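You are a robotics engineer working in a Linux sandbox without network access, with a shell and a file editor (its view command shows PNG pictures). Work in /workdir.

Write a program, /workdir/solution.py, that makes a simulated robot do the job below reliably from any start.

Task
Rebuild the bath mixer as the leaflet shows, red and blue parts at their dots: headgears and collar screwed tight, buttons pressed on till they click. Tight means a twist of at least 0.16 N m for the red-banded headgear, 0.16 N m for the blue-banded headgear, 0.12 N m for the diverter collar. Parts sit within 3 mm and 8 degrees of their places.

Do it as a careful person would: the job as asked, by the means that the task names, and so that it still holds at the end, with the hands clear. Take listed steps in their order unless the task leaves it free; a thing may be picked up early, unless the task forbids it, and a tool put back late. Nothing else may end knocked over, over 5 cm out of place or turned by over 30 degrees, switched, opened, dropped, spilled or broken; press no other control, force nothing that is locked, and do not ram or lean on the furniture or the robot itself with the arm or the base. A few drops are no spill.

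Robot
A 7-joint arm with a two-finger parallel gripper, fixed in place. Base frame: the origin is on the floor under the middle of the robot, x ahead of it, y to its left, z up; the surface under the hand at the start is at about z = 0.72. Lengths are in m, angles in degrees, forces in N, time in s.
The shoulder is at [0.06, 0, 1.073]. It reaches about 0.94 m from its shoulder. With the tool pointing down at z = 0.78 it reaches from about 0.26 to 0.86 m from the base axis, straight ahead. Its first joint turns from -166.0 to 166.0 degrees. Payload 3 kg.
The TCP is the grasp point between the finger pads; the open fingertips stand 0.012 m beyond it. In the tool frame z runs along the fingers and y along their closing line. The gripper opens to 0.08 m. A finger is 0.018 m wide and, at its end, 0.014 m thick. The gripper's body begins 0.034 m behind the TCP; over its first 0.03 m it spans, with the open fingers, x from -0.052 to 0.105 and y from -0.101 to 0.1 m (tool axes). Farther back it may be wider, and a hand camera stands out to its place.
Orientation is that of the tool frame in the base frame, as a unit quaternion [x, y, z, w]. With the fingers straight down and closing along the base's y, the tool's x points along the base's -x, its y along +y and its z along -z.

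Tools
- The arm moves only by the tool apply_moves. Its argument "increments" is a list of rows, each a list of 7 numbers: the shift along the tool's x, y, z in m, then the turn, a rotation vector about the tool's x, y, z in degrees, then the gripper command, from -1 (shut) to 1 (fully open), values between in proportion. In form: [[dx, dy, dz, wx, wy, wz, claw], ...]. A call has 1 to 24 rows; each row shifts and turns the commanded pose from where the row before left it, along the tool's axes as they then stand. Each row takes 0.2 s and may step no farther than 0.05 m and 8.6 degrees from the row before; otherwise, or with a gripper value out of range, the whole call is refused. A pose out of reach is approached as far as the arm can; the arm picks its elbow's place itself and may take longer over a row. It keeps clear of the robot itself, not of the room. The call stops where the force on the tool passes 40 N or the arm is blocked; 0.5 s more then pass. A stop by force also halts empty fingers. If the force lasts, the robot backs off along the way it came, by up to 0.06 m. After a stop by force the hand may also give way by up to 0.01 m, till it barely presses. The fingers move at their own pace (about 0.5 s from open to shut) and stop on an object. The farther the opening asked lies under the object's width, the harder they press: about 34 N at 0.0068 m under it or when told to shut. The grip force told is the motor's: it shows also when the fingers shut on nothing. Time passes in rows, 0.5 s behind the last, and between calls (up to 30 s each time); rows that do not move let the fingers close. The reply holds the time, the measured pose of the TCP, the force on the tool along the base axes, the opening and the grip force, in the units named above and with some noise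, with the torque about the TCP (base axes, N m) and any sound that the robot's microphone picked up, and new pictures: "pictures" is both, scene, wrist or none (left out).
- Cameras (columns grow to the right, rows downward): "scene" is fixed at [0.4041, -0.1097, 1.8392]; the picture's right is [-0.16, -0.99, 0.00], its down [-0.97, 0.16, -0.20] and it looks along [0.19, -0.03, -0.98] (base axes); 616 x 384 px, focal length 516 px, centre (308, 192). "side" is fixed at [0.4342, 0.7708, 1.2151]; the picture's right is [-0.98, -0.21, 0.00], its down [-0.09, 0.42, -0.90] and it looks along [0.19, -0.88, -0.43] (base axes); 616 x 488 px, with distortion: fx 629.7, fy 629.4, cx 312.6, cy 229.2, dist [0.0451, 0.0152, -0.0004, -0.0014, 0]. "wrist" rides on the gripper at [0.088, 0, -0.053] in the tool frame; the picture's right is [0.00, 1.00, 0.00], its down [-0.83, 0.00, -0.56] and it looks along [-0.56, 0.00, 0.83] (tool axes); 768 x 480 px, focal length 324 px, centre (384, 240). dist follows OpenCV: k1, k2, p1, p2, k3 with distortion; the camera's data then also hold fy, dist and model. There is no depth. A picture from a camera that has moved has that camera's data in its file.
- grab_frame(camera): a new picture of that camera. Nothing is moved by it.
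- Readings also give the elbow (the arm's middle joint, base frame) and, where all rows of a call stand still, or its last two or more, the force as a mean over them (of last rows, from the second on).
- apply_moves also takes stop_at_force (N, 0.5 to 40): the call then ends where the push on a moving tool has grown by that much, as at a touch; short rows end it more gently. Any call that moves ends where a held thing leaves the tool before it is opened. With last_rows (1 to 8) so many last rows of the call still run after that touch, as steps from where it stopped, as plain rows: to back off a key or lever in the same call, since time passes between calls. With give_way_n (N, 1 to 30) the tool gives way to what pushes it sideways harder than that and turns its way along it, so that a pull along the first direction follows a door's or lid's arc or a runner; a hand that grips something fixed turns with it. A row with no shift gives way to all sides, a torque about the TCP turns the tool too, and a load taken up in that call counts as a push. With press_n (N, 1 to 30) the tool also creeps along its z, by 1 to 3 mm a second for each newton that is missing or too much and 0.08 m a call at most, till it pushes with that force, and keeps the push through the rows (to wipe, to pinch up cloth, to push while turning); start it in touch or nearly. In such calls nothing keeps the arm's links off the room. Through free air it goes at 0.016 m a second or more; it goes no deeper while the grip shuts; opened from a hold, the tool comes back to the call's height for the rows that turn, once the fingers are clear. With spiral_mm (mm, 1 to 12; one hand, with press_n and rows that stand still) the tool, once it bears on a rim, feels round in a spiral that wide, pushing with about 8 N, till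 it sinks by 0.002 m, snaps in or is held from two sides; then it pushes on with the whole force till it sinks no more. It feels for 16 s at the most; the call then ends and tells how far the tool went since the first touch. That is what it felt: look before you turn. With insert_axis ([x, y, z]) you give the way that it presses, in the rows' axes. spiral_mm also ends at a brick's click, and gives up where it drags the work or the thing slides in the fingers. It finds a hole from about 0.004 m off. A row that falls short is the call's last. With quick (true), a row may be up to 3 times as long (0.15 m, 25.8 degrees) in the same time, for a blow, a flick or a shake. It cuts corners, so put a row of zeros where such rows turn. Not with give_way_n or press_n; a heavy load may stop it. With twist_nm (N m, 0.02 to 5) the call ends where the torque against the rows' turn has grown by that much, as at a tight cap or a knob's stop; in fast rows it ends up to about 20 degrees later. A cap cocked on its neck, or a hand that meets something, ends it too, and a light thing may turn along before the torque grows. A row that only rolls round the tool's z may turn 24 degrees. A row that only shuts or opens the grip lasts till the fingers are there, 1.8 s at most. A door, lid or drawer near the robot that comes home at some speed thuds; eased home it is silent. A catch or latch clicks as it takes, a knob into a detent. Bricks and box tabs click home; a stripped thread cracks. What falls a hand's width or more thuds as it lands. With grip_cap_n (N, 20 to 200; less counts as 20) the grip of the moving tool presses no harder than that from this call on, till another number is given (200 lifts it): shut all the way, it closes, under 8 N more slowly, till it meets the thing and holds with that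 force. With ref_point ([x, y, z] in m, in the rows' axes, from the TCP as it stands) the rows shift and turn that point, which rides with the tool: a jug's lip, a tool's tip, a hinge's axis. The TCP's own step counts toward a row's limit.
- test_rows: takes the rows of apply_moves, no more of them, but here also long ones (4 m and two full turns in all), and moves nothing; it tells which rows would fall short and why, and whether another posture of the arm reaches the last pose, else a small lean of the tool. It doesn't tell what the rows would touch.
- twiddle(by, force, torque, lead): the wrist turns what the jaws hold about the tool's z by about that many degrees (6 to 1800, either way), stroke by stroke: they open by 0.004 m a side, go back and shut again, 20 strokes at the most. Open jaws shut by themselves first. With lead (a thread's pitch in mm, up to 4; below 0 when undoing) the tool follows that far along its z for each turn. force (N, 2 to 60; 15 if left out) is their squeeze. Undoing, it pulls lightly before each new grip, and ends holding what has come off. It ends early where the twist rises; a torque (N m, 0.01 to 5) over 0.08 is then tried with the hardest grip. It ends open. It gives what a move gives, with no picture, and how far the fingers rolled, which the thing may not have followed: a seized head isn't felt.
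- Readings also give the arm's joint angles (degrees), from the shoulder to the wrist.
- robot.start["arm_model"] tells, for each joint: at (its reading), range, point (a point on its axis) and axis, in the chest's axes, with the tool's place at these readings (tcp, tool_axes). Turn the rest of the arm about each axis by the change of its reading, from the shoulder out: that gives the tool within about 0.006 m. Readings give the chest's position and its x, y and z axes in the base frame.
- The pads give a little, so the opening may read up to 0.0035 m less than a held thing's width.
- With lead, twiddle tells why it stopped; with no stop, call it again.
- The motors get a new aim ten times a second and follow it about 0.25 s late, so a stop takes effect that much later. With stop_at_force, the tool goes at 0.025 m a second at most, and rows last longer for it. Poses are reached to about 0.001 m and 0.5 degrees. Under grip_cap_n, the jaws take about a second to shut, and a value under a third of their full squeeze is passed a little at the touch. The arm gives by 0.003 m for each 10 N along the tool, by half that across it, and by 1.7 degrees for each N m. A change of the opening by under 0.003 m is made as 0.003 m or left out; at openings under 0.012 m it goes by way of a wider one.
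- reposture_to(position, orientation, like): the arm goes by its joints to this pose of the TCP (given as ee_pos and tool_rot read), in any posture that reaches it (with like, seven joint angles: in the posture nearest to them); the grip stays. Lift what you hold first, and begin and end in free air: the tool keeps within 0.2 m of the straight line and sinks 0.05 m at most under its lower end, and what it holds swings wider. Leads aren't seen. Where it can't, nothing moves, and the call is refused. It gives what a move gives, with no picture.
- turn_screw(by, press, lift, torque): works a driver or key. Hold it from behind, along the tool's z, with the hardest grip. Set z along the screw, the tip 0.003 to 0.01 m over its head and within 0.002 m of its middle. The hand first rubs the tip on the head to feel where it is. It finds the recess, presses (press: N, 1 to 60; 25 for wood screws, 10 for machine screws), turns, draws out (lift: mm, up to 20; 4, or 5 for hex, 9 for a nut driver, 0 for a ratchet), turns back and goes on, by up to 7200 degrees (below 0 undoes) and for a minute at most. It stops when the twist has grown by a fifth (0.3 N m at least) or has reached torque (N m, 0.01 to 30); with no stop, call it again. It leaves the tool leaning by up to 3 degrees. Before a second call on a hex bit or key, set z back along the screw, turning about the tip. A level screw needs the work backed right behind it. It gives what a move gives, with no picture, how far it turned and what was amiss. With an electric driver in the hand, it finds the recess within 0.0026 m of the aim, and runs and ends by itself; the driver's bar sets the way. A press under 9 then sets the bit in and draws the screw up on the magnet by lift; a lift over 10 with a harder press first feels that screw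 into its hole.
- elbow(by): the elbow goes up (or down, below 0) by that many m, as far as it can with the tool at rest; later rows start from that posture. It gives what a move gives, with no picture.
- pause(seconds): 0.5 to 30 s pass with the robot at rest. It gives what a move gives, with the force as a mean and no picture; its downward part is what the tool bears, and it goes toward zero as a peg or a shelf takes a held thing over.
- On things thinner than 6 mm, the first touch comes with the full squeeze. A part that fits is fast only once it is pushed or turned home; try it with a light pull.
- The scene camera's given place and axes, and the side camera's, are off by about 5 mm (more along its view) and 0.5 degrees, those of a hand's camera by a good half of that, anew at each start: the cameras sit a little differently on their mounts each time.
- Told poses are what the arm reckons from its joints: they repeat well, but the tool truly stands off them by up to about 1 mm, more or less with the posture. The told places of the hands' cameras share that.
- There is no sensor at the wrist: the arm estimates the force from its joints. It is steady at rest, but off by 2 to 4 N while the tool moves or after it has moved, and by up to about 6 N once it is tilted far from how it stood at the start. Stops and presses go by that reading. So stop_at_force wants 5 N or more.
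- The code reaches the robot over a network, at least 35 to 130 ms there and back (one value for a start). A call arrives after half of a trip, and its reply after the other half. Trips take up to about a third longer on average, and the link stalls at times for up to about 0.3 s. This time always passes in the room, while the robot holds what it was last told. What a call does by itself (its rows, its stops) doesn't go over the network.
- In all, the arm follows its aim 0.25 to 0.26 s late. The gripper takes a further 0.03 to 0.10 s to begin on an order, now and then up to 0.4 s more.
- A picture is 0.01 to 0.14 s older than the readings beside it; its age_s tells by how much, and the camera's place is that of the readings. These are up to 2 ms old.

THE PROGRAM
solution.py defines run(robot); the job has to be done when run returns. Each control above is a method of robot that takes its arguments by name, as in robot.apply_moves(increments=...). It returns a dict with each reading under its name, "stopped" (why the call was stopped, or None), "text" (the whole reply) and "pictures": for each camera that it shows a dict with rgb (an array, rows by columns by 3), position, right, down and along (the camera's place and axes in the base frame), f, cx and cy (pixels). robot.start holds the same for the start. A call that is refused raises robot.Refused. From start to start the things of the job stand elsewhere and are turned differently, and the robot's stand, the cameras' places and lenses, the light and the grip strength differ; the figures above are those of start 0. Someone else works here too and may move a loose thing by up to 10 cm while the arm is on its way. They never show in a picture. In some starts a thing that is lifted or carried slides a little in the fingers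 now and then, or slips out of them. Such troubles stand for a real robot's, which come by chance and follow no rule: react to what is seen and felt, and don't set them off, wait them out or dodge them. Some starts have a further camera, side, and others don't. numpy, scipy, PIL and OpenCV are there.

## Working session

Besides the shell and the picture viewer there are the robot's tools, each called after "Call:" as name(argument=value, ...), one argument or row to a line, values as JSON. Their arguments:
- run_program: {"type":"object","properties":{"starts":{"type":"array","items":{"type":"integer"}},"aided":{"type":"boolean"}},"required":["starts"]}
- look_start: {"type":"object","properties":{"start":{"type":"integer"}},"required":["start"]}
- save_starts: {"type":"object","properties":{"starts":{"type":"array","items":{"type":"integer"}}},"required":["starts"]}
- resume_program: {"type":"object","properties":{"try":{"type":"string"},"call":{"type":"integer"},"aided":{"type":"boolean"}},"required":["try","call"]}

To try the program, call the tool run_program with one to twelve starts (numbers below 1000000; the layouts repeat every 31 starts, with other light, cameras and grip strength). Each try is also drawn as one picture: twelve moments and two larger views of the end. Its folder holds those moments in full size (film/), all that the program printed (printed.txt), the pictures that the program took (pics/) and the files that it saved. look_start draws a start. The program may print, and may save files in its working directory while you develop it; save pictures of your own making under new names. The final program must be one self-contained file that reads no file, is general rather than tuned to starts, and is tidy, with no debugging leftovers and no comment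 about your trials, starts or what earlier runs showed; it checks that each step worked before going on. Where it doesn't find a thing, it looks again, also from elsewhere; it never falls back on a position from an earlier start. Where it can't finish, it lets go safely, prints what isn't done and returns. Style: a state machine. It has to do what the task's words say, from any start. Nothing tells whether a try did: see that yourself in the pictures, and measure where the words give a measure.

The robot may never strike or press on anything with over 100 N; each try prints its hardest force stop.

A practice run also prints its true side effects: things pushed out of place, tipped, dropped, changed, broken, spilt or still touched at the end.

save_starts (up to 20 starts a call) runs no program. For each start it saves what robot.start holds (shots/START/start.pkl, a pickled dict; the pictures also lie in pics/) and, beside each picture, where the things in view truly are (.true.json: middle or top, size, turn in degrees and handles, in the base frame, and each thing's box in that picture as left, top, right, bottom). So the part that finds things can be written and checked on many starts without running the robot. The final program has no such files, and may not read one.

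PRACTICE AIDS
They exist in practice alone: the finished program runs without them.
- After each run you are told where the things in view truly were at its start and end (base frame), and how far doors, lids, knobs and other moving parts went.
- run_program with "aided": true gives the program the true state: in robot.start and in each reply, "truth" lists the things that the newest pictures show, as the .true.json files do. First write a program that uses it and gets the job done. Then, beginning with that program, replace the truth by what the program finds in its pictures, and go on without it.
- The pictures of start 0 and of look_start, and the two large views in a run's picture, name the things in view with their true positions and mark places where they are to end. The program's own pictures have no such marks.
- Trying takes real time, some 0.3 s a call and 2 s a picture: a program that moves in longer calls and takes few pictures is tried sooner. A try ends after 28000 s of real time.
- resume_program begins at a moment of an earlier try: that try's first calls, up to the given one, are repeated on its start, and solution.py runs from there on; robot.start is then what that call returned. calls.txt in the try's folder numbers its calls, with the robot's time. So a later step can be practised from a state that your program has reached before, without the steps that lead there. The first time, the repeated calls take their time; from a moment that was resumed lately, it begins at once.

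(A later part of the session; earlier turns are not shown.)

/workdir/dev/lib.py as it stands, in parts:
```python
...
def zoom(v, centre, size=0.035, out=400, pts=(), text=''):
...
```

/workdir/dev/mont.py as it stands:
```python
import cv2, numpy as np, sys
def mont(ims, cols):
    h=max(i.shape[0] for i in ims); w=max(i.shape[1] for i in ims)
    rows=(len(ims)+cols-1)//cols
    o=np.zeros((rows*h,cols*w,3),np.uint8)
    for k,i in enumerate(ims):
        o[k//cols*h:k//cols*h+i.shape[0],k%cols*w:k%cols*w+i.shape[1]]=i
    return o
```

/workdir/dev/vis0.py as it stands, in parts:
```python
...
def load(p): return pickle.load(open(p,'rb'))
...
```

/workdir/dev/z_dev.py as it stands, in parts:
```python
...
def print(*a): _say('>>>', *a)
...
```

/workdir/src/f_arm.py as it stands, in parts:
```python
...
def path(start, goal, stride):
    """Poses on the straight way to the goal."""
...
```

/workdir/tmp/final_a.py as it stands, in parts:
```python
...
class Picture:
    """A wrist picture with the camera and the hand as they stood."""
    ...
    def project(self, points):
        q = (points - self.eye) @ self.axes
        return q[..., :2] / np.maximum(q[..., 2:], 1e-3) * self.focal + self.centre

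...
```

```bash
cd /workdir && md5sum solution.py; ls runs/035_start105 runs/035_start105/film; ls runs/035_start105/pics | grep png | tail -12; ls runs/035_start105/pics | grep -c png
```

```text
2699173503cc701b55988da54fb35bb7  solution.py
runs/035_start105:
calls.txt
film
film.png
pics
printed.txt
solution.py

runs/035_start105/film:
00_0s.png
01_47s.png
02_81s.png
03_138s.png
04_219s.png
05_308s.png
06_474s.png
07_620s.png
08_769s.png
09_949s.png
10_1112s.png
11_1346s.png
857_wrist.png
859_wrist.png
863_wrist.png
865_wrist.png
872_wrist.png
874_wrist.png
876_wrist.png
879_wrist.png
894_wrist.png
896_wrist.png
909_wrist.png
911_wrist.png
183
```

View /workdir/runs/035_start105/film.png

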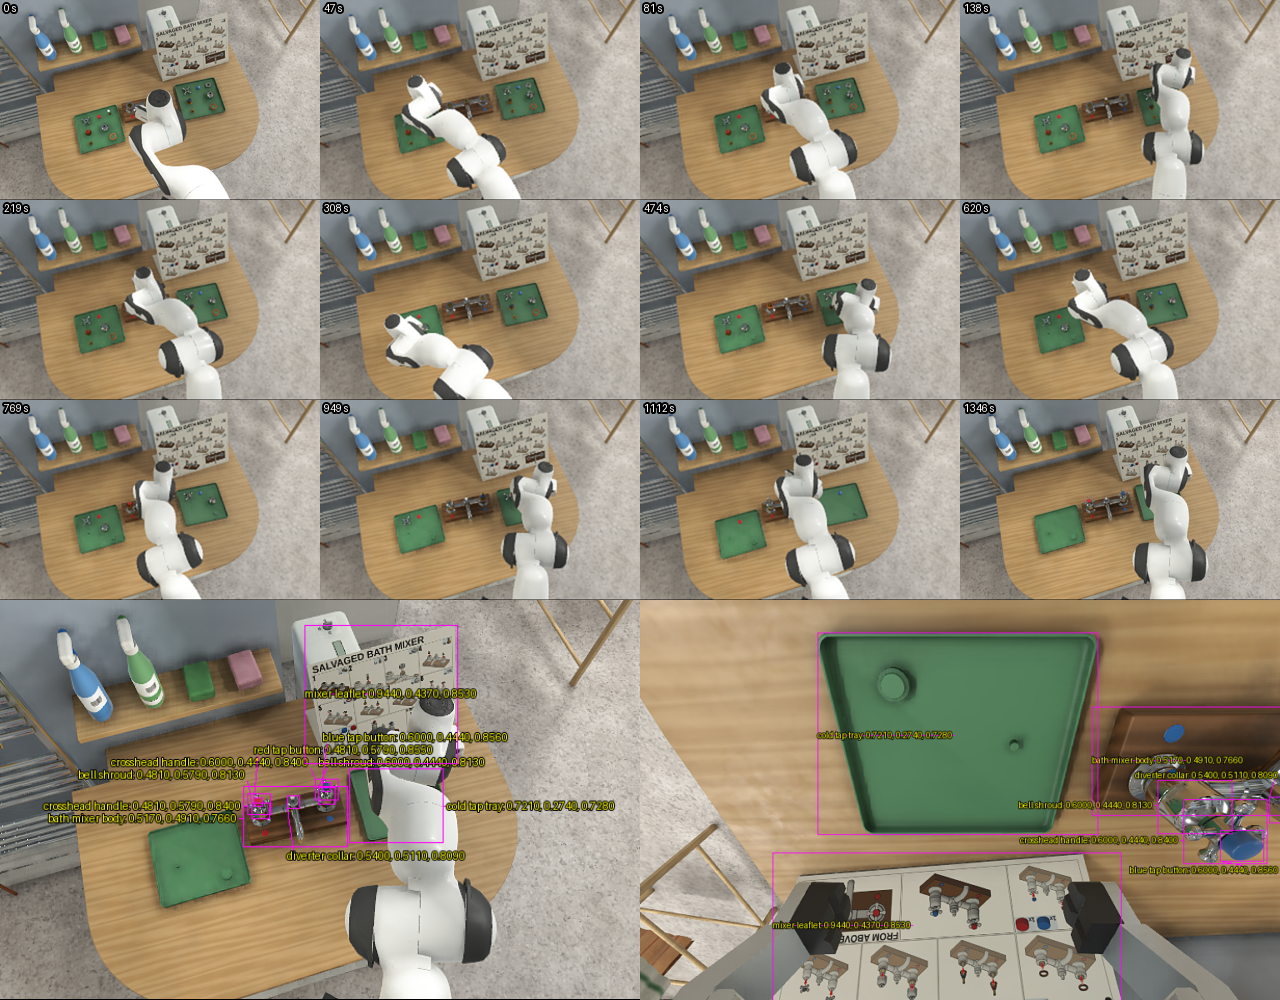

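```bash
cd /workdir && ls runs/035_start105/pics | grep png | tail -20 | tr '\n' ' '; ./py - <<'EOF'
from lib import *
import json
ims=[]
for run,pos in (('035_start105',(0.54,0.511)),('035_start106',(0.523,0.501))):
    fs=sorted(glob.glob(f'runs/{run}/pics/*_wrist.png'),key=lambda f:int(os.path.basename(f).split('_')[0]))[-30:]
    got=[]
    for f in fs:
        j=json.load(open(f[:-4]+'.json')); j=j.get('camera',j)
        rgb=cv2.imread(f)[:,:,::-1]; shot=dict(j,rgb=rgb)
        if 'f' not in shot: print(j); raise SystemExit
        v=Picture(dict(pictures={'wrist':shot},ee_pos=[0,0,0],tool_rot=[0,1,0,0],width=.08),np.zeros(6))
        c=np.array([*pos,0.82]); uv=v.project(c)
        if 40<uv[0]<728 and 40<uv[1]<440: got.append((np.linalg.norm(c-v.eye),zoom(v,c,0.04,out=380,text=run[4:]+' '+os.path.basename(f))))
    ims+=[g[1] for g in got[-4:]]
cv2.imwrite('tmp/m1.png',mont(ims,4))
EOF
```

```text
822_wrist.png 837_wrist.png 839_wrist.png 841_wrist.png 844_wrist.png 847_wrist.png 850_wrist.png 852_wrist.png 857_wrist.png 859_wrist.png 863_wrist.png 865_wrist.png 872_wrist.png 874_wrist.png 876_wrist.png 879_wrist.png 894_wrist.png 896_wrist.png 909_wrist.png 911_wrist.png 
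```

View /workdir/tmp/m1.png

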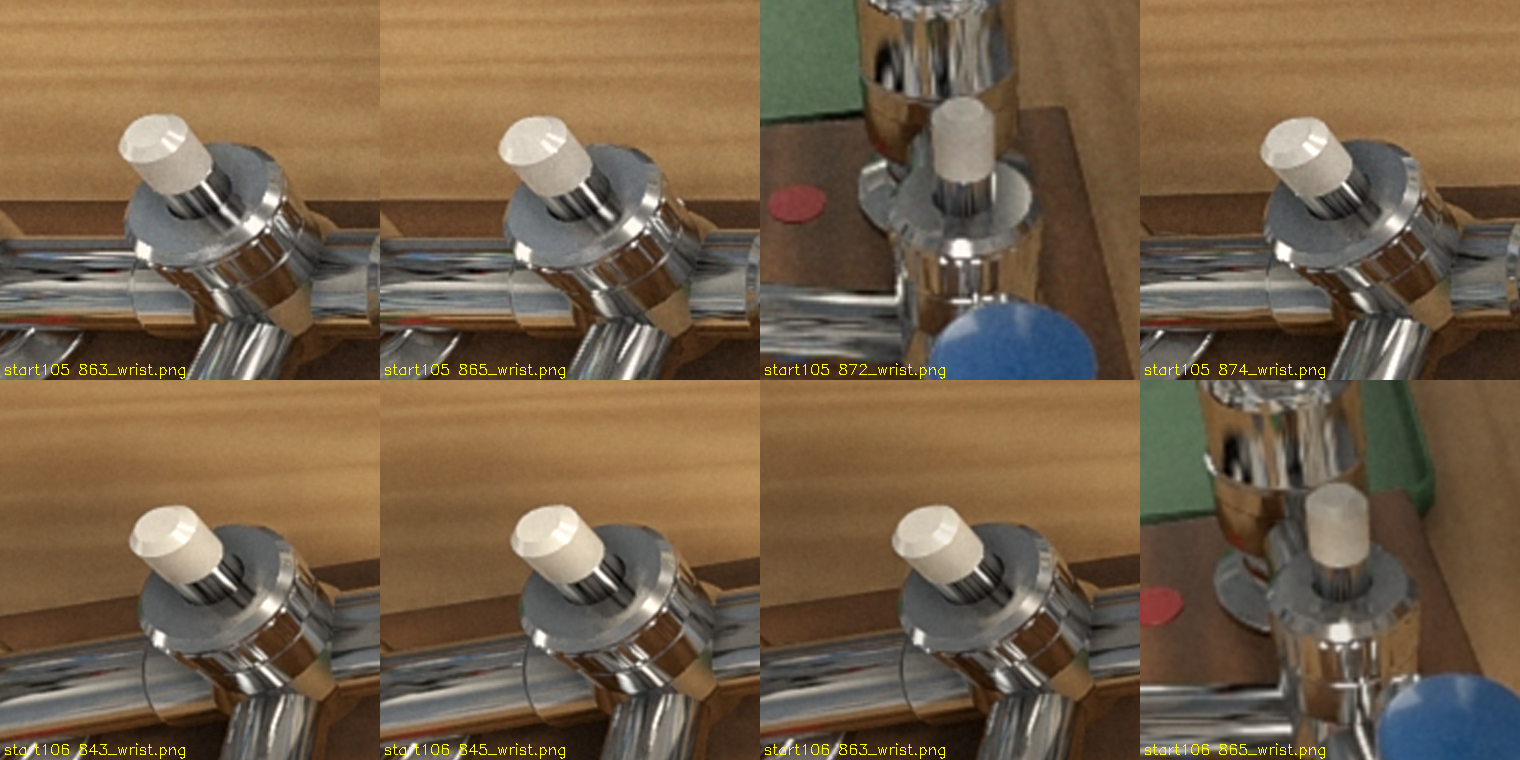

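```bash
cd /workdir && md5sum solution.py tmp/final_a.py && wc -l solution.py && grep -n "open(\|pickle\|imwrite\|truth\|np.load\|np.save" solution.py | head
```

```text
2699173503cc701b55988da54fb35bb7  solution.py
2699173503cc701b55988da54fb35bb7  tmp/final_a.py
1687 solution.py
```

Call:
run_program(
  starts=[112,113,114,115,116,117,118,119,120,121,122,123],
)

```text
start 112: the program ran to its end; ended at 1354 s after 822 calls; force stops 0; side effects: none; picture: runs/036_start112/film.png
truly, at the start (base frame, m): bath mixer body middle [0.414, 0.525, 0.766], turned -50.0 degrees; tap jumper middle [0.149, 0.742, 0.737], turned -45.0 degrees; fibre sealing ring middle [0.233, 0.658, 0.734], turned -45.0 degrees; bell shroud middle [0.283, 0.707, 0.742], turned -45.0 degrees; crosshead handle middle [0.241, 0.832, 0.732], turned 0.0 degrees; tap jumper middle [0.559, 0.332, 0.737], turned -45.0 degrees; fibre sealing ring middle [0.644, 0.247, 0.734], turned -45.0 degrees; bell shroud middle [0.693, 0.297, 0.742], turned -45.0 degrees; crosshead handle middle [0.651, 0.421, 0.732], turned 0.0 degrees; diverter piston middle [0.338, 0.745, 0.747], turned -45.0 degrees; red-banded headgear middle [0.191, 0.785, 0.754], turned -45.0 degrees; red tap button middle [0.294, 0.786, 0.73], turned -45.0 degrees; blue-banded headgear middle [0.601, 0.375, 0.754], turned -45.0 degrees; blue tap button middle [0.717, 0.397, 0.73], turned 137.0 degrees; diverter collar middle [0.748, 0.335, 0.731], turned -45.0 degrees; cold tap tray middle [0.649, 0.338, 0.728], turned -45.0 degrees
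truly, at the end (base frame, m): bath mixer body middle [0.414, 0.526, 0.766], turned -50.0 degrees; tap jumper middle [0.38, 0.615, 0.802], turned -75.0 degrees; fibre sealing ring middle [0.38, 0.614, 0.797], turned -66.0 degrees; bell shroud middle [0.381, 0.614, 0.813], turned -64.0 degrees; crosshead handle middle [0.38, 0.614, 0.84], turned 40.0 degrees; tap jumper middle [0.496, 0.476, 0.802], turned -25.0 degrees; fibre sealing ring middle [0.496, 0.477, 0.797], turned -29.0 degrees; bell shroud middle [0.496, 0.477, 0.813], turned -25.0 degrees; crosshead handle middle [0.496, 0.477, 0.84], turned 39.0 degrees; diverter piston middle [0.438, 0.545, 0.813], turned -74.0 degrees; red-banded headgear middle [0.38, 0.614, 0.826], turned -50.0 degrees; red tap button middle [0.38, 0.614, 0.855], turned -62.0 degrees; blue-banded headgear middle [0.496, 0.476, 0.826], turned 2.0 degrees; blue tap button middle [0.496, 0.476, 0.855], turned 153.0 degrees; diverter collar middle [0.438, 0.545, 0.809], turned 35.0 degrees; cold tap tray middle [0.649, 0.338, 0.728], turned -45.0 degrees
The diverter piston is fitted.
The diverter collar bears a twist of 0.48 N m.
The diverter collar is fitted.
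The hot jumper is fitted.
The cold jumper is fitted.
The hot ring is fitted.
The cold ring is fitted.
The hot headgear bears a twist of 0.56 N m.
The hot headgear is fitted.
The cold headgear bears a twist of 0.30 N m.
The cold headgear is fitted.
The hot shroud is fitted.
The cold shroud is fitted.
The hot handle is fitted.
The cold handle is fitted.
The hot button is fitted.
The cold button is fitted.
The mixer is rebuilt.

start 113: the program ran to its end; ended at 1452 s after 881 calls; force stops 1, the hardest at 50 N; side effects: none; picture: runs/036_start113/film.png
truly, at the start (base frame, m): bath mixer body middle [0.609, -0.036, 0.766], turned -90.0 degrees; tap jumper middle [0.601, 0.342, 0.737], turned -101.0 degrees; fibre sealing ring middle [0.579, 0.224, 0.734], turned -101.0 degrees; bell shroud middle [0.627, 0.278, 0.742], turned -166.0 degrees; crosshead handle middle [0.727, 0.316, 0.732], turned -56.0 degrees; tap jumper middle [0.58, -0.26, 0.737], turned -90.0 degrees; fibre sealing ring middle [0.58, -0.38, 0.734], turned -90.0 degrees; bell shroud middle [0.65, -0.38, 0.742], turned -90.0 degrees; crosshead handle middle [0.708, -0.262, 0.732], turned -45.0 degrees; diverter piston middle [0.71, 0.187, 0.747], turned -101.0 degrees; red-banded headgear middle [0.66, 0.331, 0.754], turned -101.0 degrees; red tap button middle [0.72, 0.246, 0.73], turned -101.0 degrees; blue-banded headgear middle [0.64, -0.26, 0.754], turned -90.0 degrees; blue tap button middle [0.714, -0.332, 0.73], turned -90.0 degrees; diverter collar middle [0.716, -0.392, 0.731], turned -90.0 degrees; cold tap tray middle [0.648, -0.32, 0.728], turned -90.0 degrees
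truly, at the end (base frame, m): bath mixer body middle [0.609, -0.036, 0.766], turned -90.0 degrees; tap jumper middle [0.64, 0.054, 0.802], turned -102.0 degrees; fibre sealing ring middle [0.64, 0.054, 0.797], turned -111.0 degrees; bell shroud middle [0.639, 0.054, 0.813], turned 175.0 degrees; crosshead handle middle [0.639, 0.054, 0.84], turned 0.0 degrees; tap jumper middle [0.641, -0.126, 0.802], turned -71.0 degrees; fibre sealing ring middle [0.641, -0.126, 0.797], turned -60.0 degrees; bell shroud middle [0.641, -0.125, 0.813], turned -69.0 degrees; crosshead handle middle [0.641, -0.125, 0.84], turned -91.0 degrees; diverter piston middle [0.64, -0.036, 0.813], turned 33.0 degrees; red-banded headgear middle [0.639, 0.054, 0.826], turned -89.0 degrees; red tap button middle [0.639, 0.054, 0.856], turned -121.0 degrees; blue-banded headgear middle [0.64, -0.126, 0.826], turned -59.0 degrees; blue tap button middle [0.64, -0.126, 0.855], turned -80.0 degrees; diverter collar middle [0.64, -0.036, 0.809], turned -50.0 degrees; cold tap tray middle [0.648, -0.32, 0.728], turned -90.0 degrees
The diverter piston slipped out of the fingers.
The diverter piston slipped out of the fingers.
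The diverter piston is fitted.
The diverter collar bears a twist of 0.43 N m.
The diverter collar is fitted.
The hot jumper is fitted.
The cold jumper is fitted.
The hot ring is fitted.
The cold ring is fitted.
The hot headgear bears a twist of 0.46 N m.
The hot headgear is fitted.
The cold headgear bears a twist of 0.34 N m.
The cold headgear is fitted.
The hot shroud is fitted.
The cold shroud is fitted.
The hot handle is fitted.
The cold handle is fitted.
The hot button is fitted.
The cold button is fitted.
The mixer is rebuilt.

start 114: the program ran to its end; ended at 1340 s after 846 calls; force stops 1, the hardest at 40 N; side effects: none; picture: runs/036_start114/film.png
truly, at the start (base frame, m): bath mixer body middle [0.49, 0.458, 0.766], turned -47.0 degrees; tap jumper middle [0.219, 0.672, 0.737], turned -45.0 degrees; fibre sealing ring middle [0.304, 0.587, 0.734], turned -45.0 degrees; bell shroud middle [0.284, 0.66, 0.742], turned -54.0 degrees; crosshead handle middle [0.311, 0.761, 0.732], turned 0.0 degrees; tap jumper middle [0.619, 0.275, 0.737], turned -48.0 degrees; fibre sealing ring middle [0.7, 0.186, 0.734], turned -48.0 degrees; bell shroud middle [0.751, 0.233, 0.742], turned -48.0 degrees; crosshead handle middle [0.735, 0.361, 0.732], turned -37.0 degrees; diverter piston middle [0.409, 0.674, 0.747], turned -45.0 degrees; red-banded headgear middle [0.262, 0.714, 0.754], turned -45.0 degrees; red tap button middle [0.365, 0.716, 0.73], turned -45.0 degrees; blue-banded headgear middle [0.663, 0.315, 0.754], turned -48.0 degrees; blue tap button middle [0.766, 0.312, 0.73], turned -48.0 degrees; diverter collar middle [0.808, 0.269, 0.731], turned -48.0 degrees
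truly, at the end (base frame, m): bath mixer body middle [0.49, 0.458, 0.766], turned -46.0 degrees; tap jumper middle [0.45, 0.545, 0.802], turned -71.0 degrees; fibre sealing ring middle [0.45, 0.545, 0.797], turned -62.0 degrees; bell shroud middle [0.45, 0.545, 0.813], turned -71.0 degrees; crosshead handle middle [0.45, 0.545, 0.84], turned 45.0 degrees; tap jumper middle [0.574, 0.414, 0.802], turned -32.0 degrees; fibre sealing ring middle [0.574, 0.415, 0.797], turned -24.0 degrees; bell shroud middle [0.574, 0.414, 0.813], turned -24.0 degrees; crosshead handle middle [0.573, 0.414, 0.84], turned -46.0 degrees; diverter piston middle [0.512, 0.48, 0.813], turned -49.0 degrees; red-banded headgear middle [0.45, 0.545, 0.826], turned -35.0 degrees; red tap button middle [0.45, 0.545, 0.856], turned -60.0 degrees; blue-banded headgear middle [0.574, 0.414, 0.826], turned -8.0 degrees; blue tap button middle [0.574, 0.414, 0.856], turned -24.0 degrees; diverter collar middle [0.512, 0.48, 0.809], turned 26.0 degrees; cold tap tray middle [0.707, 0.274, 0.728], turned -48.0 degrees
The diverter piston is fitted.
The diverter collar bears a twist of 0.51 N m.
The diverter collar is fitted.
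The hot jumper is fitted.
The cold jumper is fitted.
The hot ring is fitted.
The cold ring is fitted.
The hot headgear bears a twist of 0.59 N m.
The hot headgear is fitted.
The cold headgear bears a twist of 0.29 N m.
The cold headgear is fitted.
The hot shroud is fitted.
The cold shroud is fitted.
The hot handle is fitted.
The cold handle is fitted.
The hot button is fitted.
The cold button is fitted.
The mixer is rebuilt.

start 115: the program ran to its end; ended at 1221 s after 801 calls; force stops 0; side effects: none; picture: runs/036_start115/film.png
truly, at the start (base frame, m): bath mixer body middle [0.609, -0.048, 0.766], turned -90.0 degrees; tap jumper middle [0.58, 0.32, 0.737], turned -90.0 degrees; fibre sealing ring middle [0.58, 0.2, 0.734], turned -90.0 degrees; bell shroud middle [0.65, 0.2, 0.742], turned -90.0 degrees; crosshead handle middle [0.708, 0.318, 0.732], turned -45.0 degrees; tap jumper middle [0.58, -0.26, 0.737], turned -90.0 degrees; fibre sealing ring middle [0.58, -0.38, 0.734], turned -90.0 degrees; bell shroud middle [0.656, -0.348, 0.742], turned 67.0 degrees; crosshead handle middle [0.708, -0.262, 0.732], turned -45.0 degrees; diverter piston middle [0.716, 0.188, 0.747], turned -90.0 degrees; red-banded headgear middle [0.64, 0.32, 0.754], turned -90.0 degrees; red tap button middle [0.714, 0.248, 0.73], turned -90.0 degrees; blue-banded headgear middle [0.64, -0.26, 0.754], turned -90.0 degrees; blue tap button middle [0.714, -0.332, 0.73], turned -90.0 degrees; diverter collar middle [0.716, -0.392, 0.731], turned -90.0 degrees; cold tap tray middle [0.648, -0.32, 0.728], turned -90.0 degrees
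truly, at the end (base frame, m): bath mixer body middle [0.61, -0.049, 0.766], turned -90.0 degrees; tap jumper middle [0.641, 0.041, 0.802], turned -120.0 degrees; fibre sealing ring middle [0.641, 0.041, 0.797], turned -110.0 degrees; bell shroud middle [0.641, 0.042, 0.813], turned -110.0 degrees; crosshead handle middle [0.641, 0.041, 0.84], turned -1.0 degrees; tap jumper middle [0.64, -0.139, 0.802], turned -69.0 degrees; fibre sealing ring middle [0.641, -0.139, 0.797], turned -60.0 degrees; bell shroud middle [0.64, -0.139, 0.813], turned 87.0 degrees; crosshead handle middle [0.64, -0.139, 0.84], turned -90.0 degrees; diverter piston middle [0.641, -0.049, 0.813], turned -119.0 degrees; red-banded headgear middle [0.641, 0.041, 0.826], turned -94.0 degrees; red tap button middle [0.641, 0.041, 0.855], turned -110.0 degrees; blue-banded headgear middle [0.64, -0.139, 0.826], turned -44.0 degrees; blue tap button middle [0.64, -0.139, 0.855], turned -79.0 degrees; diverter collar middle [0.64, -0.049, 0.809], turned -50.0 degrees; cold tap tray middle [0.648, -0.32, 0.728], turned -90.0 degrees
The diverter piston is fitted.
The diverter collar bears a twist of 0.49 N m.
The diverter collar is fitted.
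The hot jumper is fitted.
The cold jumper is fitted.
The hot ring is fitted.
The cold ring is fitted.
The hot headgear bears a twist of 0.45 N m.
The hot headgear is fitted.
The cold headgear bears a twist of 0.30 N m.
The cold headgear is fitted.
The hot shroud is fitted.
The cold shroud is fitted.
The hot handle is fitted.
The cold handle is fitted.
The hot button is fitted.
The cold button is fitted.
The mixer is rebuilt.

start 116: the program ran to its end; ended at 1289 s after 848 calls; force stops 0; side effects: none; picture: runs/036_start116/film.png
truly, at the start (base frame, m): bath mixer body middle [0.456, 0.491, 0.766], turned -37.0 degrees; tap jumper middle [0.184, 0.707, 0.737], turned -45.0 degrees; fibre sealing ring middle [0.269, 0.622, 0.734], turned -45.0 degrees; bell shroud middle [0.245, 0.677, 0.742], turned -37.0 degrees; crosshead handle middle [0.276, 0.796, 0.732], turned 0.0 degrees; tap jumper middle [0.594, 0.297, 0.737], turned -45.0 degrees; fibre sealing ring middle [0.679, 0.212, 0.734], turned -45.0 degrees; bell shroud middle [0.728, 0.262, 0.742], turned -45.0 degrees; crosshead handle middle [0.686, 0.386, 0.732], turned 0.0 degrees; diverter piston middle [0.373, 0.71, 0.747], turned -45.0 degrees; red-banded headgear middle [0.226, 0.75, 0.754], turned -45.0 degrees; red tap button middle [0.351, 0.77, 0.73], turned -61.0 degrees; blue-banded headgear middle [0.636, 0.339, 0.754], turned -45.0 degrees; blue tap button middle [0.74, 0.341, 0.73], turned -45.0 degrees; diverter collar middle [0.783, 0.3, 0.731], turned -45.0 degrees
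truly, at the end (base frame, m): bath mixer body middle [0.454, 0.49, 0.766], turned -37.0 degrees; tap jumper middle [0.401, 0.568, 0.802], turned -73.0 degrees; fibre sealing ring middle [0.4, 0.569, 0.797], turned -52.0 degrees; bell shroud middle [0.4, 0.568, 0.813], turned -43.0 degrees; crosshead handle middle [0.4, 0.568, 0.84], turned 55.0 degrees; tap jumper middle [0.544, 0.46, 0.802], turned -33.0 degrees; fibre sealing ring middle [0.544, 0.46, 0.797], turned -22.0 degrees; bell shroud middle [0.544, 0.46, 0.813], turned -22.0 degrees; crosshead handle middle [0.544, 0.46, 0.84], turned -38.0 degrees; diverter piston middle [0.473, 0.514, 0.813], turned -73.0 degrees; red-banded headgear middle [0.401, 0.568, 0.826], turned -36.0 degrees; red tap button middle [0.401, 0.568, 0.855], turned -47.0 degrees; blue-banded headgear middle [0.545, 0.46, 0.826], turned -9.0 degrees; blue tap button middle [0.545, 0.46, 0.855], turned -32.0 degrees; diverter collar middle [0.473, 0.514, 0.809], turned 29.0 degrees; cold tap tray middle [0.684, 0.303, 0.728], turned -45.0 degrees
The diverter piston is fitted.
The diverter collar bears a twist of 0.50 N m.
The diverter collar is fitted.
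The hot jumper is fitted.
The cold jumper is fitted.
The hot ring is fitted.
The cold ring is fitted.
The hot headgear bears a twist of 0.51 N m.
The hot headgear is fitted.
The cold headgear bears a twist of 0.31 N m.
The cold headgear is fitted.
The hot shroud is fitted.
The cold shroud is fitted.
The hot handle is fitted.
The cold handle is fitted.
The hot button is fitted.
The cold button is fitted.
The mixer is rebuilt.

start 117: the program ran to its end; ended at 1238 s after 776 calls; force stops 0; side effects: none; picture: runs/036_start117/film.png
truly, at the start (base frame, m): bath mixer body middle [0.648, -0.033, 0.766], turned -80.0 degrees; tap jumper middle [0.58, 0.32, 0.737], turned -90.0 degrees; fibre sealing ring middle [0.58, 0.2, 0.734], turned -90.0 degrees; bell shroud middle [0.65, 0.2, 0.742], turned -90.0 degrees; crosshead handle middle [0.708, 0.318, 0.732], turned -45.0 degrees; tap jumper middle [0.58, -0.26, 0.737], turned -90.0 degrees; fibre sealing ring middle [0.58, -0.38, 0.734], turned -90.0 degrees; bell shroud middle [0.65, -0.371, 0.742], turned 81.0 degrees; crosshead handle middle [0.708, -0.262, 0.732], turned -45.0 degrees; diverter piston middle [0.716, 0.188, 0.747], turned -90.0 degrees; red-banded headgear middle [0.64, 0.32, 0.754], turned -90.0 degrees; red tap button middle [0.729, 0.225, 0.73], turned -138.0 degrees; blue-banded headgear middle [0.64, -0.26, 0.754], turned -90.0 degrees; blue tap button middle [0.714, -0.332, 0.73], turned -90.0 degrees; diverter collar middle [0.716, -0.392, 0.731], turned -90.0 degrees; cold tap tray middle [0.648, -0.32, 0.728], turned -90.0 degrees
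truly, at the end (base frame, m): bath mixer body middle [0.648, -0.033, 0.766], turned -80.0 degrees; tap jumper middle [0.661, 0.06, 0.802], turned -110.0 degrees; fibre sealing ring middle [0.661, 0.06, 0.797], turned -99.0 degrees; bell shroud middle [0.662, 0.06, 0.813], turned -99.0 degrees; crosshead handle middle [0.661, 0.061, 0.84], turned -79.0 degrees; tap jumper middle [0.694, -0.116, 0.802], turned -73.0 degrees; fibre sealing ring middle [0.694, -0.116, 0.797], turned -59.0 degrees; bell shroud middle [0.694, -0.116, 0.813], turned 101.0 degrees; crosshead handle middle [0.694, -0.116, 0.84], turned -81.0 degrees; diverter piston middle [0.678, -0.028, 0.813], turned -108.0 degrees; red-banded headgear middle [0.661, 0.061, 0.826], turned -80.0 degrees; red tap button middle [0.661, 0.061, 0.855], turned -136.0 degrees; blue-banded headgear middle [0.694, -0.116, 0.826], turned -50.0 degrees; blue tap button middle [0.694, -0.116, 0.855], turned -70.0 degrees; diverter collar middle [0.678, -0.028, 0.809], turned -44.0 degrees; cold tap tray middle [0.648, -0.32, 0.728], turned -90.0 degrees
The diverter piston is fitted.
The diverter collar bears a twist of 0.24 N m.
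The diverter collar is fitted.
The hot jumper is fitted.
The cold jumper is fitted.
The hot ring is fitted.
The cold ring is fitted.
The hot headgear bears a twist of 0.33 N m.
The hot headgear is fitted.
The cold headgear bears a twist of 0.42 N m.
The cold headgear is fitted.
The hot shroud is fitted.
The cold shroud is fitted.
The hot handle is fitted.
The cold handle is fitted.
The hot button is fitted.
The cold button is fitted.
The mixer is rebuilt.

start 118: the program ran to its end; ended at 1317 s after 882 calls; force stops 1, the hardest at 40 N; side effects: none; picture: runs/036_start118/film.png
truly, at the start (base frame, m): bath mixer body middle [0.503, 0.453, 0.766], turned -48.0 degrees; tap jumper middle [0.219, 0.672, 0.737], turned -45.0 degrees; fibre sealing ring middle [0.304, 0.587, 0.734], turned -45.0 degrees; bell shroud middle [0.343, 0.664, 0.742], turned -152.0 degrees; crosshead handle middle [0.311, 0.761, 0.732], turned 0.0 degrees; tap jumper middle [0.629, 0.261, 0.737], turned -45.0 degrees; fibre sealing ring middle [0.714, 0.177, 0.734], turned -45.0 degrees; bell shroud middle [0.756, 0.234, 0.742], turned 172.0 degrees; crosshead handle middle [0.721, 0.351, 0.732], turned 0.0 degrees; diverter piston middle [0.409, 0.674, 0.747], turned -45.0 degrees; red-banded headgear middle [0.262, 0.714, 0.754], turned -45.0 degrees; red tap button middle [0.365, 0.716, 0.73], turned -45.0 degrees; blue-banded headgear middle [0.672, 0.304, 0.754], turned -45.0 degrees; blue tap button middle [0.775, 0.305, 0.73], turned -45.0 degrees; diverter collar middle [0.819, 0.264, 0.731], turned -45.0 degrees
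truly, at the end (base frame, m): bath mixer body middle [0.503, 0.454, 0.766], turned -48.0 degrees; tap jumper middle [0.466, 0.542, 0.802], turned -74.0 degrees; fibre sealing ring middle [0.466, 0.542, 0.797], turned -63.0 degrees; bell shroud middle [0.466, 0.542, 0.813], turned -171.0 degrees; crosshead handle middle [0.466, 0.542, 0.84], turned 40.0 degrees; tap jumper middle [0.586, 0.408, 0.802], turned -24.0 degrees; fibre sealing ring middle [0.586, 0.408, 0.797], turned -14.0 degrees; bell shroud middle [0.585, 0.408, 0.813], turned -166.0 degrees; crosshead handle middle [0.585, 0.408, 0.84], turned -50.0 degrees; diverter piston middle [0.526, 0.475, 0.813], turned -51.0 degrees; red-banded headgear middle [0.466, 0.542, 0.826], turned -35.0 degrees; red tap button middle [0.466, 0.542, 0.855], turned -64.0 degrees; blue-banded headgear middle [0.585, 0.407, 0.826], turned -7.0 degrees; blue tap button middle [0.585, 0.407, 0.855], turned -25.0 degrees; diverter collar middle [0.526, 0.474, 0.809], turned 27.0 degrees; cold tap tray middle [0.717, 0.264, 0.728], turned -45.0 degrees
The diverter piston is fitted.
The diverter collar bears a twist of 0.41 N m.
The diverter collar is fitted.
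The hot jumper is fitted.
The cold jumper is fitted.
The hot ring is fitted.
The cold ring is fitted.
The hot headgear bears a twist of 0.39 N m.
The hot headgear is fitted.
The cold headgear bears a twist of 0.36 N m.
The cold headgear is fitted.
The hot shroud is fitted.
The cold shroud is fitted.
The hot handle is fitted.
The cold handle is fitted.
The hot button is fitted.
The cold button is fitted.
The mixer is rebuilt.

start 119: the program ran to its end; ended at 1459 s after 924 calls; force stops 0; side effects: none; picture: runs/036_start119/film.png
truly, at the start (base frame, m): bath mixer body middle [0.608, -0.065, 0.766], turned -88.0 degrees; tap jumper middle [0.587, 0.273, 0.737], turned -91.0 degrees; fibre sealing ring middle [0.584, 0.153, 0.734], turned -91.0 degrees; bell shroud middle [0.654, 0.151, 0.742], turned -91.0 degrees; crosshead handle middle [0.715, 0.267, 0.732], turned -46.0 degrees; tap jumper middle [0.591, -0.298, 0.737], turned -97.0 degrees; fibre sealing ring middle [0.577, -0.417, 0.734], turned -97.0 degrees; bell shroud middle [0.646, -0.426, 0.742], turned -97.0 degrees; crosshead handle middle [0.718, -0.316, 0.732], turned -52.0 degrees; diverter piston middle [0.72, 0.137, 0.747], turned -91.0 degrees; red-banded headgear middle [0.647, 0.271, 0.754], turned -91.0 degrees; red tap button middle [0.719, 0.197, 0.73], turned -91.0 degrees; blue-banded headgear middle [0.651, -0.306, 0.754], turned -97.0 degrees; blue tap button middle [0.716, -0.386, 0.73], turned -97.0 degrees; diverter collar middle [0.71, -0.446, 0.731], turned -97.0 degrees; cold tap tray middle [0.652, -0.366, 0.728], turned -97.0 degrees
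truly, at the end (base frame, m): bath mixer body middle [0.608, -0.066, 0.766], turned -88.0 degrees; tap jumper middle [0.636, 0.025, 0.802], turned -117.0 degrees; fibre sealing ring middle [0.636, 0.026, 0.797], turned -108.0 degrees; bell shroud middle [0.636, 0.025, 0.813], turned -109.0 degrees; crosshead handle middle [0.636, 0.025, 0.84], turned -86.0 degrees; tap jumper middle [0.642, -0.155, 0.802], turned -86.0 degrees; fibre sealing ring middle [0.643, -0.154, 0.797], turned -75.0 degrees; bell shroud middle [0.642, -0.155, 0.813], turned -75.0 degrees; crosshead handle middle [0.642, -0.155, 0.84], turned -88.0 degrees; diverter piston middle [0.639, -0.065, 0.813], turned -109.0 degrees; red-banded headgear middle [0.636, 0.025, 0.826], turned -80.0 degrees; red tap button middle [0.636, 0.026, 0.856], turned -110.0 degrees; blue-banded headgear middle [0.642, -0.154, 0.826], turned -53.0 degrees; blue tap button middle [0.642, -0.154, 0.855], turned -86.0 degrees; diverter collar middle [0.639, -0.064, 0.809], turned -23.0 degrees; cold tap tray middle [0.649, -0.366, 0.728], turned -97.0 degrees
The diverter piston is fitted.
The diverter collar bears a twist of 0.28 N m.
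The diverter collar is fitted.
The hot jumper is fitted.
The cold jumper is fitted.
The hot ring is fitted.
The cold ring is fitted.
The hot headgear bears a twist of 0.29 N m.
The hot headgear is fitted.
The cold headgear bears a twist of 0.27 N m.
The cold headgear is fitted.
The hot shroud is fitted.
The cold shroud is fitted.
The hot handle is fitted.
The cold handle is fitted.
The hot button is fitted.
The cold button is fitted.
The mixer is rebuilt.

start 120: the program ran to its end; ended at 903 s after 388 calls; force stops 0; side effects: none; picture: runs/036_start120/film.png
truly, at the start (base frame, m): bath mixer body middle [0.516, 0.484, 0.766], turned -36.0 degrees; tap jumper middle [0.219, 0.672, 0.737], turned -45.0 degrees; fibre sealing ring middle [0.304, 0.587, 0.734], turned -45.0 degrees; bell shroud middle [0.325, 0.663, 0.742], turned -42.0 degrees; crosshead handle middle [0.311, 0.761, 0.732], turned 0.0 degrees; tap jumper middle [0.629, 0.262, 0.737], turned -45.0 degrees; fibre sealing ring middle [0.714, 0.177, 0.734], turned -45.0 degrees; bell shroud middle [0.764, 0.226, 0.742], turned -45.0 degrees; crosshead handle middle [0.721, 0.351, 0.732], turned 0.0 degrees; diverter piston middle [0.409, 0.675, 0.747], turned -45.0 degrees; red-banded headgear middle [0.262, 0.714, 0.754], turned -45.0 degrees; red tap button middle [0.404, 0.718, 0.73], turned 35.0 degrees; blue-banded headgear middle [0.672, 0.304, 0.754], turned -45.0 degrees; blue tap button middle [0.79, 0.305, 0.73], turned 7.0 degrees; diverter collar middle [0.819, 0.264, 0.731], turned -45.0 degrees
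truly, at the end (base frame, m): bath mixer body middle [0.516, 0.484, 0.766], turned -36.0 degrees; tap jumper middle [0.217, 0.67, 0.737], turned -45.0 degrees; fibre sealing ring middle [0.302, 0.585, 0.734], turned -45.0 degrees; bell shroud middle [0.322, 0.66, 0.742], turned -42.0 degrees; crosshead handle middle [0.31, 0.759, 0.732], turned 0.0 degrees; tap jumper middle [0.628, 0.26, 0.737], turned -45.0 degrees; fibre sealing ring middle [0.714, 0.176, 0.734], turned -45.0 degrees; bell shroud middle [0.763, 0.225, 0.742], turned -45.0 degrees; crosshead handle middle [0.721, 0.349, 0.732], turned 0.0 degrees; diverter piston middle [0.535, 0.509, 0.813], turned -59.0 degrees; red-banded headgear middle [0.26, 0.713, 0.754], turned -45.0 degrees; red tap button middle [0.403, 0.716, 0.73], turned 34.0 degrees; blue-banded headgear middle [0.671, 0.303, 0.754], turned -45.0 degrees; blue tap button middle [0.789, 0.303, 0.73], turned 7.0 degrees; diverter collar middle [0.837, 0.263, 0.731], turned -138.0 degrees; cold tap tray middle [0.719, 0.266, 0.728], turned -45.0 degrees
The diverter piston is fitted.
The diverter collar slipped out of the fingers.
Not done: diverter collar, hot jumper, cold jumper, hot ring, cold ring, hot headgear, cold headgear, hot shroud, cold shroud, hot handle, cold handle, hot button, cold button.

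start 121: the program ran to its end; ended at 1316 s after 806 calls; force stops 0; side effects: none; picture: runs/036_start121/film.png
truly, at the start (base frame, m): bath mixer body middle [0.652, -0.018, 0.766], turned -91.0 degrees; tap jumper middle [0.58, 0.32, 0.737], turned -90.0 degrees; fibre sealing ring middle [0.58, 0.2, 0.734], turned -90.0 degrees; bell shroud middle [0.65, 0.2, 0.742], turned -90.0 degrees; crosshead handle middle [0.708, 0.318, 0.732], turned -45.0 degrees; tap jumper middle [0.58, -0.26, 0.737], turned -90.0 degrees; fibre sealing ring middle [0.58, -0.38, 0.734], turned -90.0 degrees; bell shroud middle [0.65, -0.38, 0.742], turned -90.0 degrees; crosshead handle middle [0.708, -0.262, 0.732], turned -45.0 degrees; diverter piston middle [0.716, 0.188, 0.747], turned -90.0 degrees; red-banded headgear middle [0.64, 0.32, 0.754], turned -90.0 degrees; red tap button middle [0.714, 0.248, 0.73], turned -90.0 degrees; blue-banded headgear middle [0.64, -0.26, 0.754], turned -90.0 degrees; blue tap button middle [0.714, -0.332, 0.73], turned -90.0 degrees; diverter collar middle [0.716, -0.392, 0.731], turned -90.0 degrees; cold tap tray middle [0.648, -0.32, 0.728], turned -90.0 degrees
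truly, at the end (base frame, m): bath mixer body middle [0.652, -0.018, 0.766], turned -91.0 degrees; tap jumper middle [0.684, 0.071, 0.802], turned -111.0 degrees; fibre sealing ring middle [0.685, 0.071, 0.797], turned -100.0 degrees; bell shroud middle [0.684, 0.071, 0.813], turned -100.0 degrees; crosshead handle middle [0.684, 0.07, 0.84], turned 0.0 degrees; tap jumper middle [0.682, -0.109, 0.802], turned -71.0 degrees; fibre sealing ring middle [0.682, -0.109, 0.797], turned -72.0 degrees; bell shroud middle [0.682, -0.109, 0.813], turned -71.0 degrees; crosshead handle middle [0.682, -0.109, 0.84], turned -92.0 degrees; diverter piston middle [0.683, -0.019, 0.813], turned -110.0 degrees; red-banded headgear middle [0.684, 0.071, 0.826], turned -82.0 degrees; red tap button middle [0.685, 0.071, 0.856], turned -100.0 degrees; blue-banded headgear middle [0.681, -0.109, 0.826], turned -57.0 degrees; blue tap button middle [0.681, -0.109, 0.856], turned -73.0 degrees; diverter collar middle [0.683, -0.019, 0.809], turned -64.0 degrees; cold tap tray middle [0.648, -0.32, 0.728], turned -90.0 degrees
The diverter piston is fitted.
The diverter collar bears a twist of 0.22 N m.
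The diverter collar is fitted.
The hot jumper is fitted.
The cold jumper is fitted.
The hot ring is fitted.
The cold ring is fitted.
The hot headgear bears a twist of 0.45 N m.
The hot headgear is fitted.
The cold headgear bears a twist of 0.37 N m.
The cold headgear is fitted.
The hot shroud is fitted.
The cold shroud is fitted.
The hot handle is fitted.
The cold handle is fitted.
The hot button is fitted.
The cold button is fitted.
The mixer is rebuilt.

start 122: the program ran to its end; ended at 1245 s after 804 calls; force stops 0; side effects: none; picture: runs/036_start122/film.png
truly, at the start (base frame, m): bath mixer body middle [0.67, -0.031, 0.766], turned -88.0 degrees; tap jumper middle [0.598, 0.332, 0.737], turned -95.0 degrees; fibre sealing ring middle [0.587, 0.212, 0.734], turned -95.0 degrees; bell shroud middle [0.657, 0.206, 0.742], turned -95.0 degrees; crosshead handle middle [0.725, 0.318, 0.732], turned -50.0 degrees; tap jumper middle [0.58, -0.26, 0.737], turned -90.0 degrees; fibre sealing ring middle [0.58, -0.38, 0.734], turned -90.0 degrees; bell shroud middle [0.65, -0.38, 0.742], turned -90.0 degrees; crosshead handle middle [0.708, -0.262, 0.732], turned -45.0 degrees; diverter piston middle [0.721, 0.188, 0.747], turned -95.0 degrees; red-banded headgear middle [0.657, 0.326, 0.754], turned -95.0 degrees; red tap button middle [0.725, 0.248, 0.73], turned -95.0 degrees; blue-banded headgear middle [0.64, -0.26, 0.754], turned -90.0 degrees; blue tap button middle [0.714, -0.332, 0.73], turned -90.0 degrees; diverter collar middle [0.716, -0.392, 0.731], turned -90.0 degrees; hot tap tray middle [0.66, 0.266, 0.728], turned -95.0 degrees
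truly, at the end (base frame, m): bath mixer body middle [0.67, -0.029, 0.766], turned -88.0 degrees; tap jumper middle [0.698, 0.061, 0.802], turned -123.0 degrees; fibre sealing ring middle [0.698, 0.062, 0.797], turned -113.0 degrees; bell shroud middle [0.697, 0.062, 0.813], turned -113.0 degrees; crosshead handle middle [0.697, 0.062, 0.84], turned -1.0 degrees; tap jumper middle [0.704, -0.118, 0.802], turned -66.0 degrees; fibre sealing ring middle [0.704, -0.119, 0.797], turned -59.0 degrees; bell shroud middle [0.704, -0.118, 0.813], turned -68.0 degrees; crosshead handle middle [0.703, -0.118, 0.84], turned -90.0 degrees; diverter piston middle [0.701, -0.028, 0.813], turned -125.0 degrees; red-banded headgear middle [0.697, 0.062, 0.826], turned -95.0 degrees; red tap button middle [0.697, 0.062, 0.855], turned -111.0 degrees; blue-banded headgear middle [0.703, -0.118, 0.826], turned -50.0 degrees; blue tap button middle [0.703, -0.118, 0.855], turned -77.0 degrees; diverter collar middle [0.7, -0.028, 0.809], turned -18.0 degrees; cold tap tray middle [0.648, -0.32, 0.728], turned -90.0 degrees
The diverter piston is fitted.
The diverter collar bears a twist of 0.35 N m.
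The diverter collar is fitted.
The hot jumper is fitted.
The cold jumper is fitted.
The hot ring is fitted.
The cold ring is fitted.
The hot headgear bears a twist of 0.33 N m.
The hot headgear is fitted.
The cold headgear bears a twist of 0.35 N m.
The cold headgear is fitted.
The hot shroud is fitted.
The cold shroud is fitted.
The hot handle is fitted.
The cold handle is fitted.
The hot button is fitted.
The cold button is fitted.
The mixer is rebuilt.

start 123: the program ran to its end; ended at 1329 s after 833 calls; force stops 0; side effects: none; picture: runs/036_start123/film.png
truly, at the start (base frame, m): bath mixer body middle [0.562, 0.444, 0.766], turned -39.0 degrees; tap jumper middle [0.255, 0.636, 0.737], turned -45.0 degrees; fibre sealing ring middle [0.339, 0.552, 0.734], turned -45.0 degrees; bell shroud middle [0.389, 0.601, 0.742], turned -45.0 degrees; crosshead handle middle [0.346, 0.725, 0.732], turned 0.0 degrees; tap jumper middle [0.665, 0.226, 0.737], turned -45.0 degrees; fibre sealing ring middle [0.75, 0.141, 0.734], turned -45.0 degrees; bell shroud middle [0.799, 0.191, 0.742], turned -45.0 degrees; crosshead handle middle [0.757, 0.315, 0.732], turned 0.0 degrees; diverter piston middle [0.444, 0.639, 0.747], turned -45.0 degrees; red-banded headgear middle [0.297, 0.679, 0.754], turned -45.0 degrees; red tap button middle [0.4, 0.68, 0.73], turned -45.0 degrees; blue-banded headgear middle [0.707, 0.269, 0.754], turned -45.0 degrees; blue tap button middle [0.81, 0.27, 0.73], turned -45.0 degrees; diverter collar middle [0.854, 0.229, 0.731], turned -45.0 degrees
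truly, at the end (base frame, m): bath mixer body middle [0.561, 0.443, 0.766], turned -39.0 degrees; tap jumper middle [0.511, 0.523, 0.802], turned -73.0 degrees; fibre sealing ring middle [0.511, 0.524, 0.797], turned -55.0 degrees; bell shroud middle [0.512, 0.524, 0.813], turned -54.0 degrees; crosshead handle middle [0.511, 0.524, 0.84], turned -38.0 degrees; tap jumper middle [0.65, 0.41, 0.802], turned -26.0 degrees; fibre sealing ring middle [0.65, 0.409, 0.797], turned -24.0 degrees; bell shroud middle [0.65, 0.409, 0.813], turned -24.0 degrees; crosshead handle middle [0.65, 0.409, 0.84], turned -39.0 degrees; diverter piston middle [0.581, 0.467, 0.813], turned -61.0 degrees; red-banded headgear middle [0.511, 0.524, 0.826], turned -38.0 degrees; red tap button middle [0.511, 0.524, 0.855], turned -54.0 degrees; blue-banded headgear middle [0.65, 0.409, 0.826], turned -7.0 degrees; blue tap button middle [0.65, 0.409, 0.855], turned -35.0 degrees; diverter collar middle [0.581, 0.467, 0.809], turned 26.0 degrees; cold tap tray middle [0.753, 0.231, 0.728], turned -44.0 degrees
The diverter piston is fitted.
The diverter collar bears a twist of 0.64 N m.
The diverter collar is fitted.
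The hot jumper is fitted.
The cold jumper is fitted.
The hot ring is fitted.
The cold ring is fitted.
The hot headgear bears a twist of 0.29 N m.
The hot headgear is fitted.
The cold headgear bears a twist of 0.27 N m.
The cold headgear is fitted.
The hot shroud is fitted.
The cold shroud is fitted.
The hot handle is fitted.
The cold handle is fitted.
The hot button is fitted.
The cold button is fitted.
The mixer is rebuilt.
```

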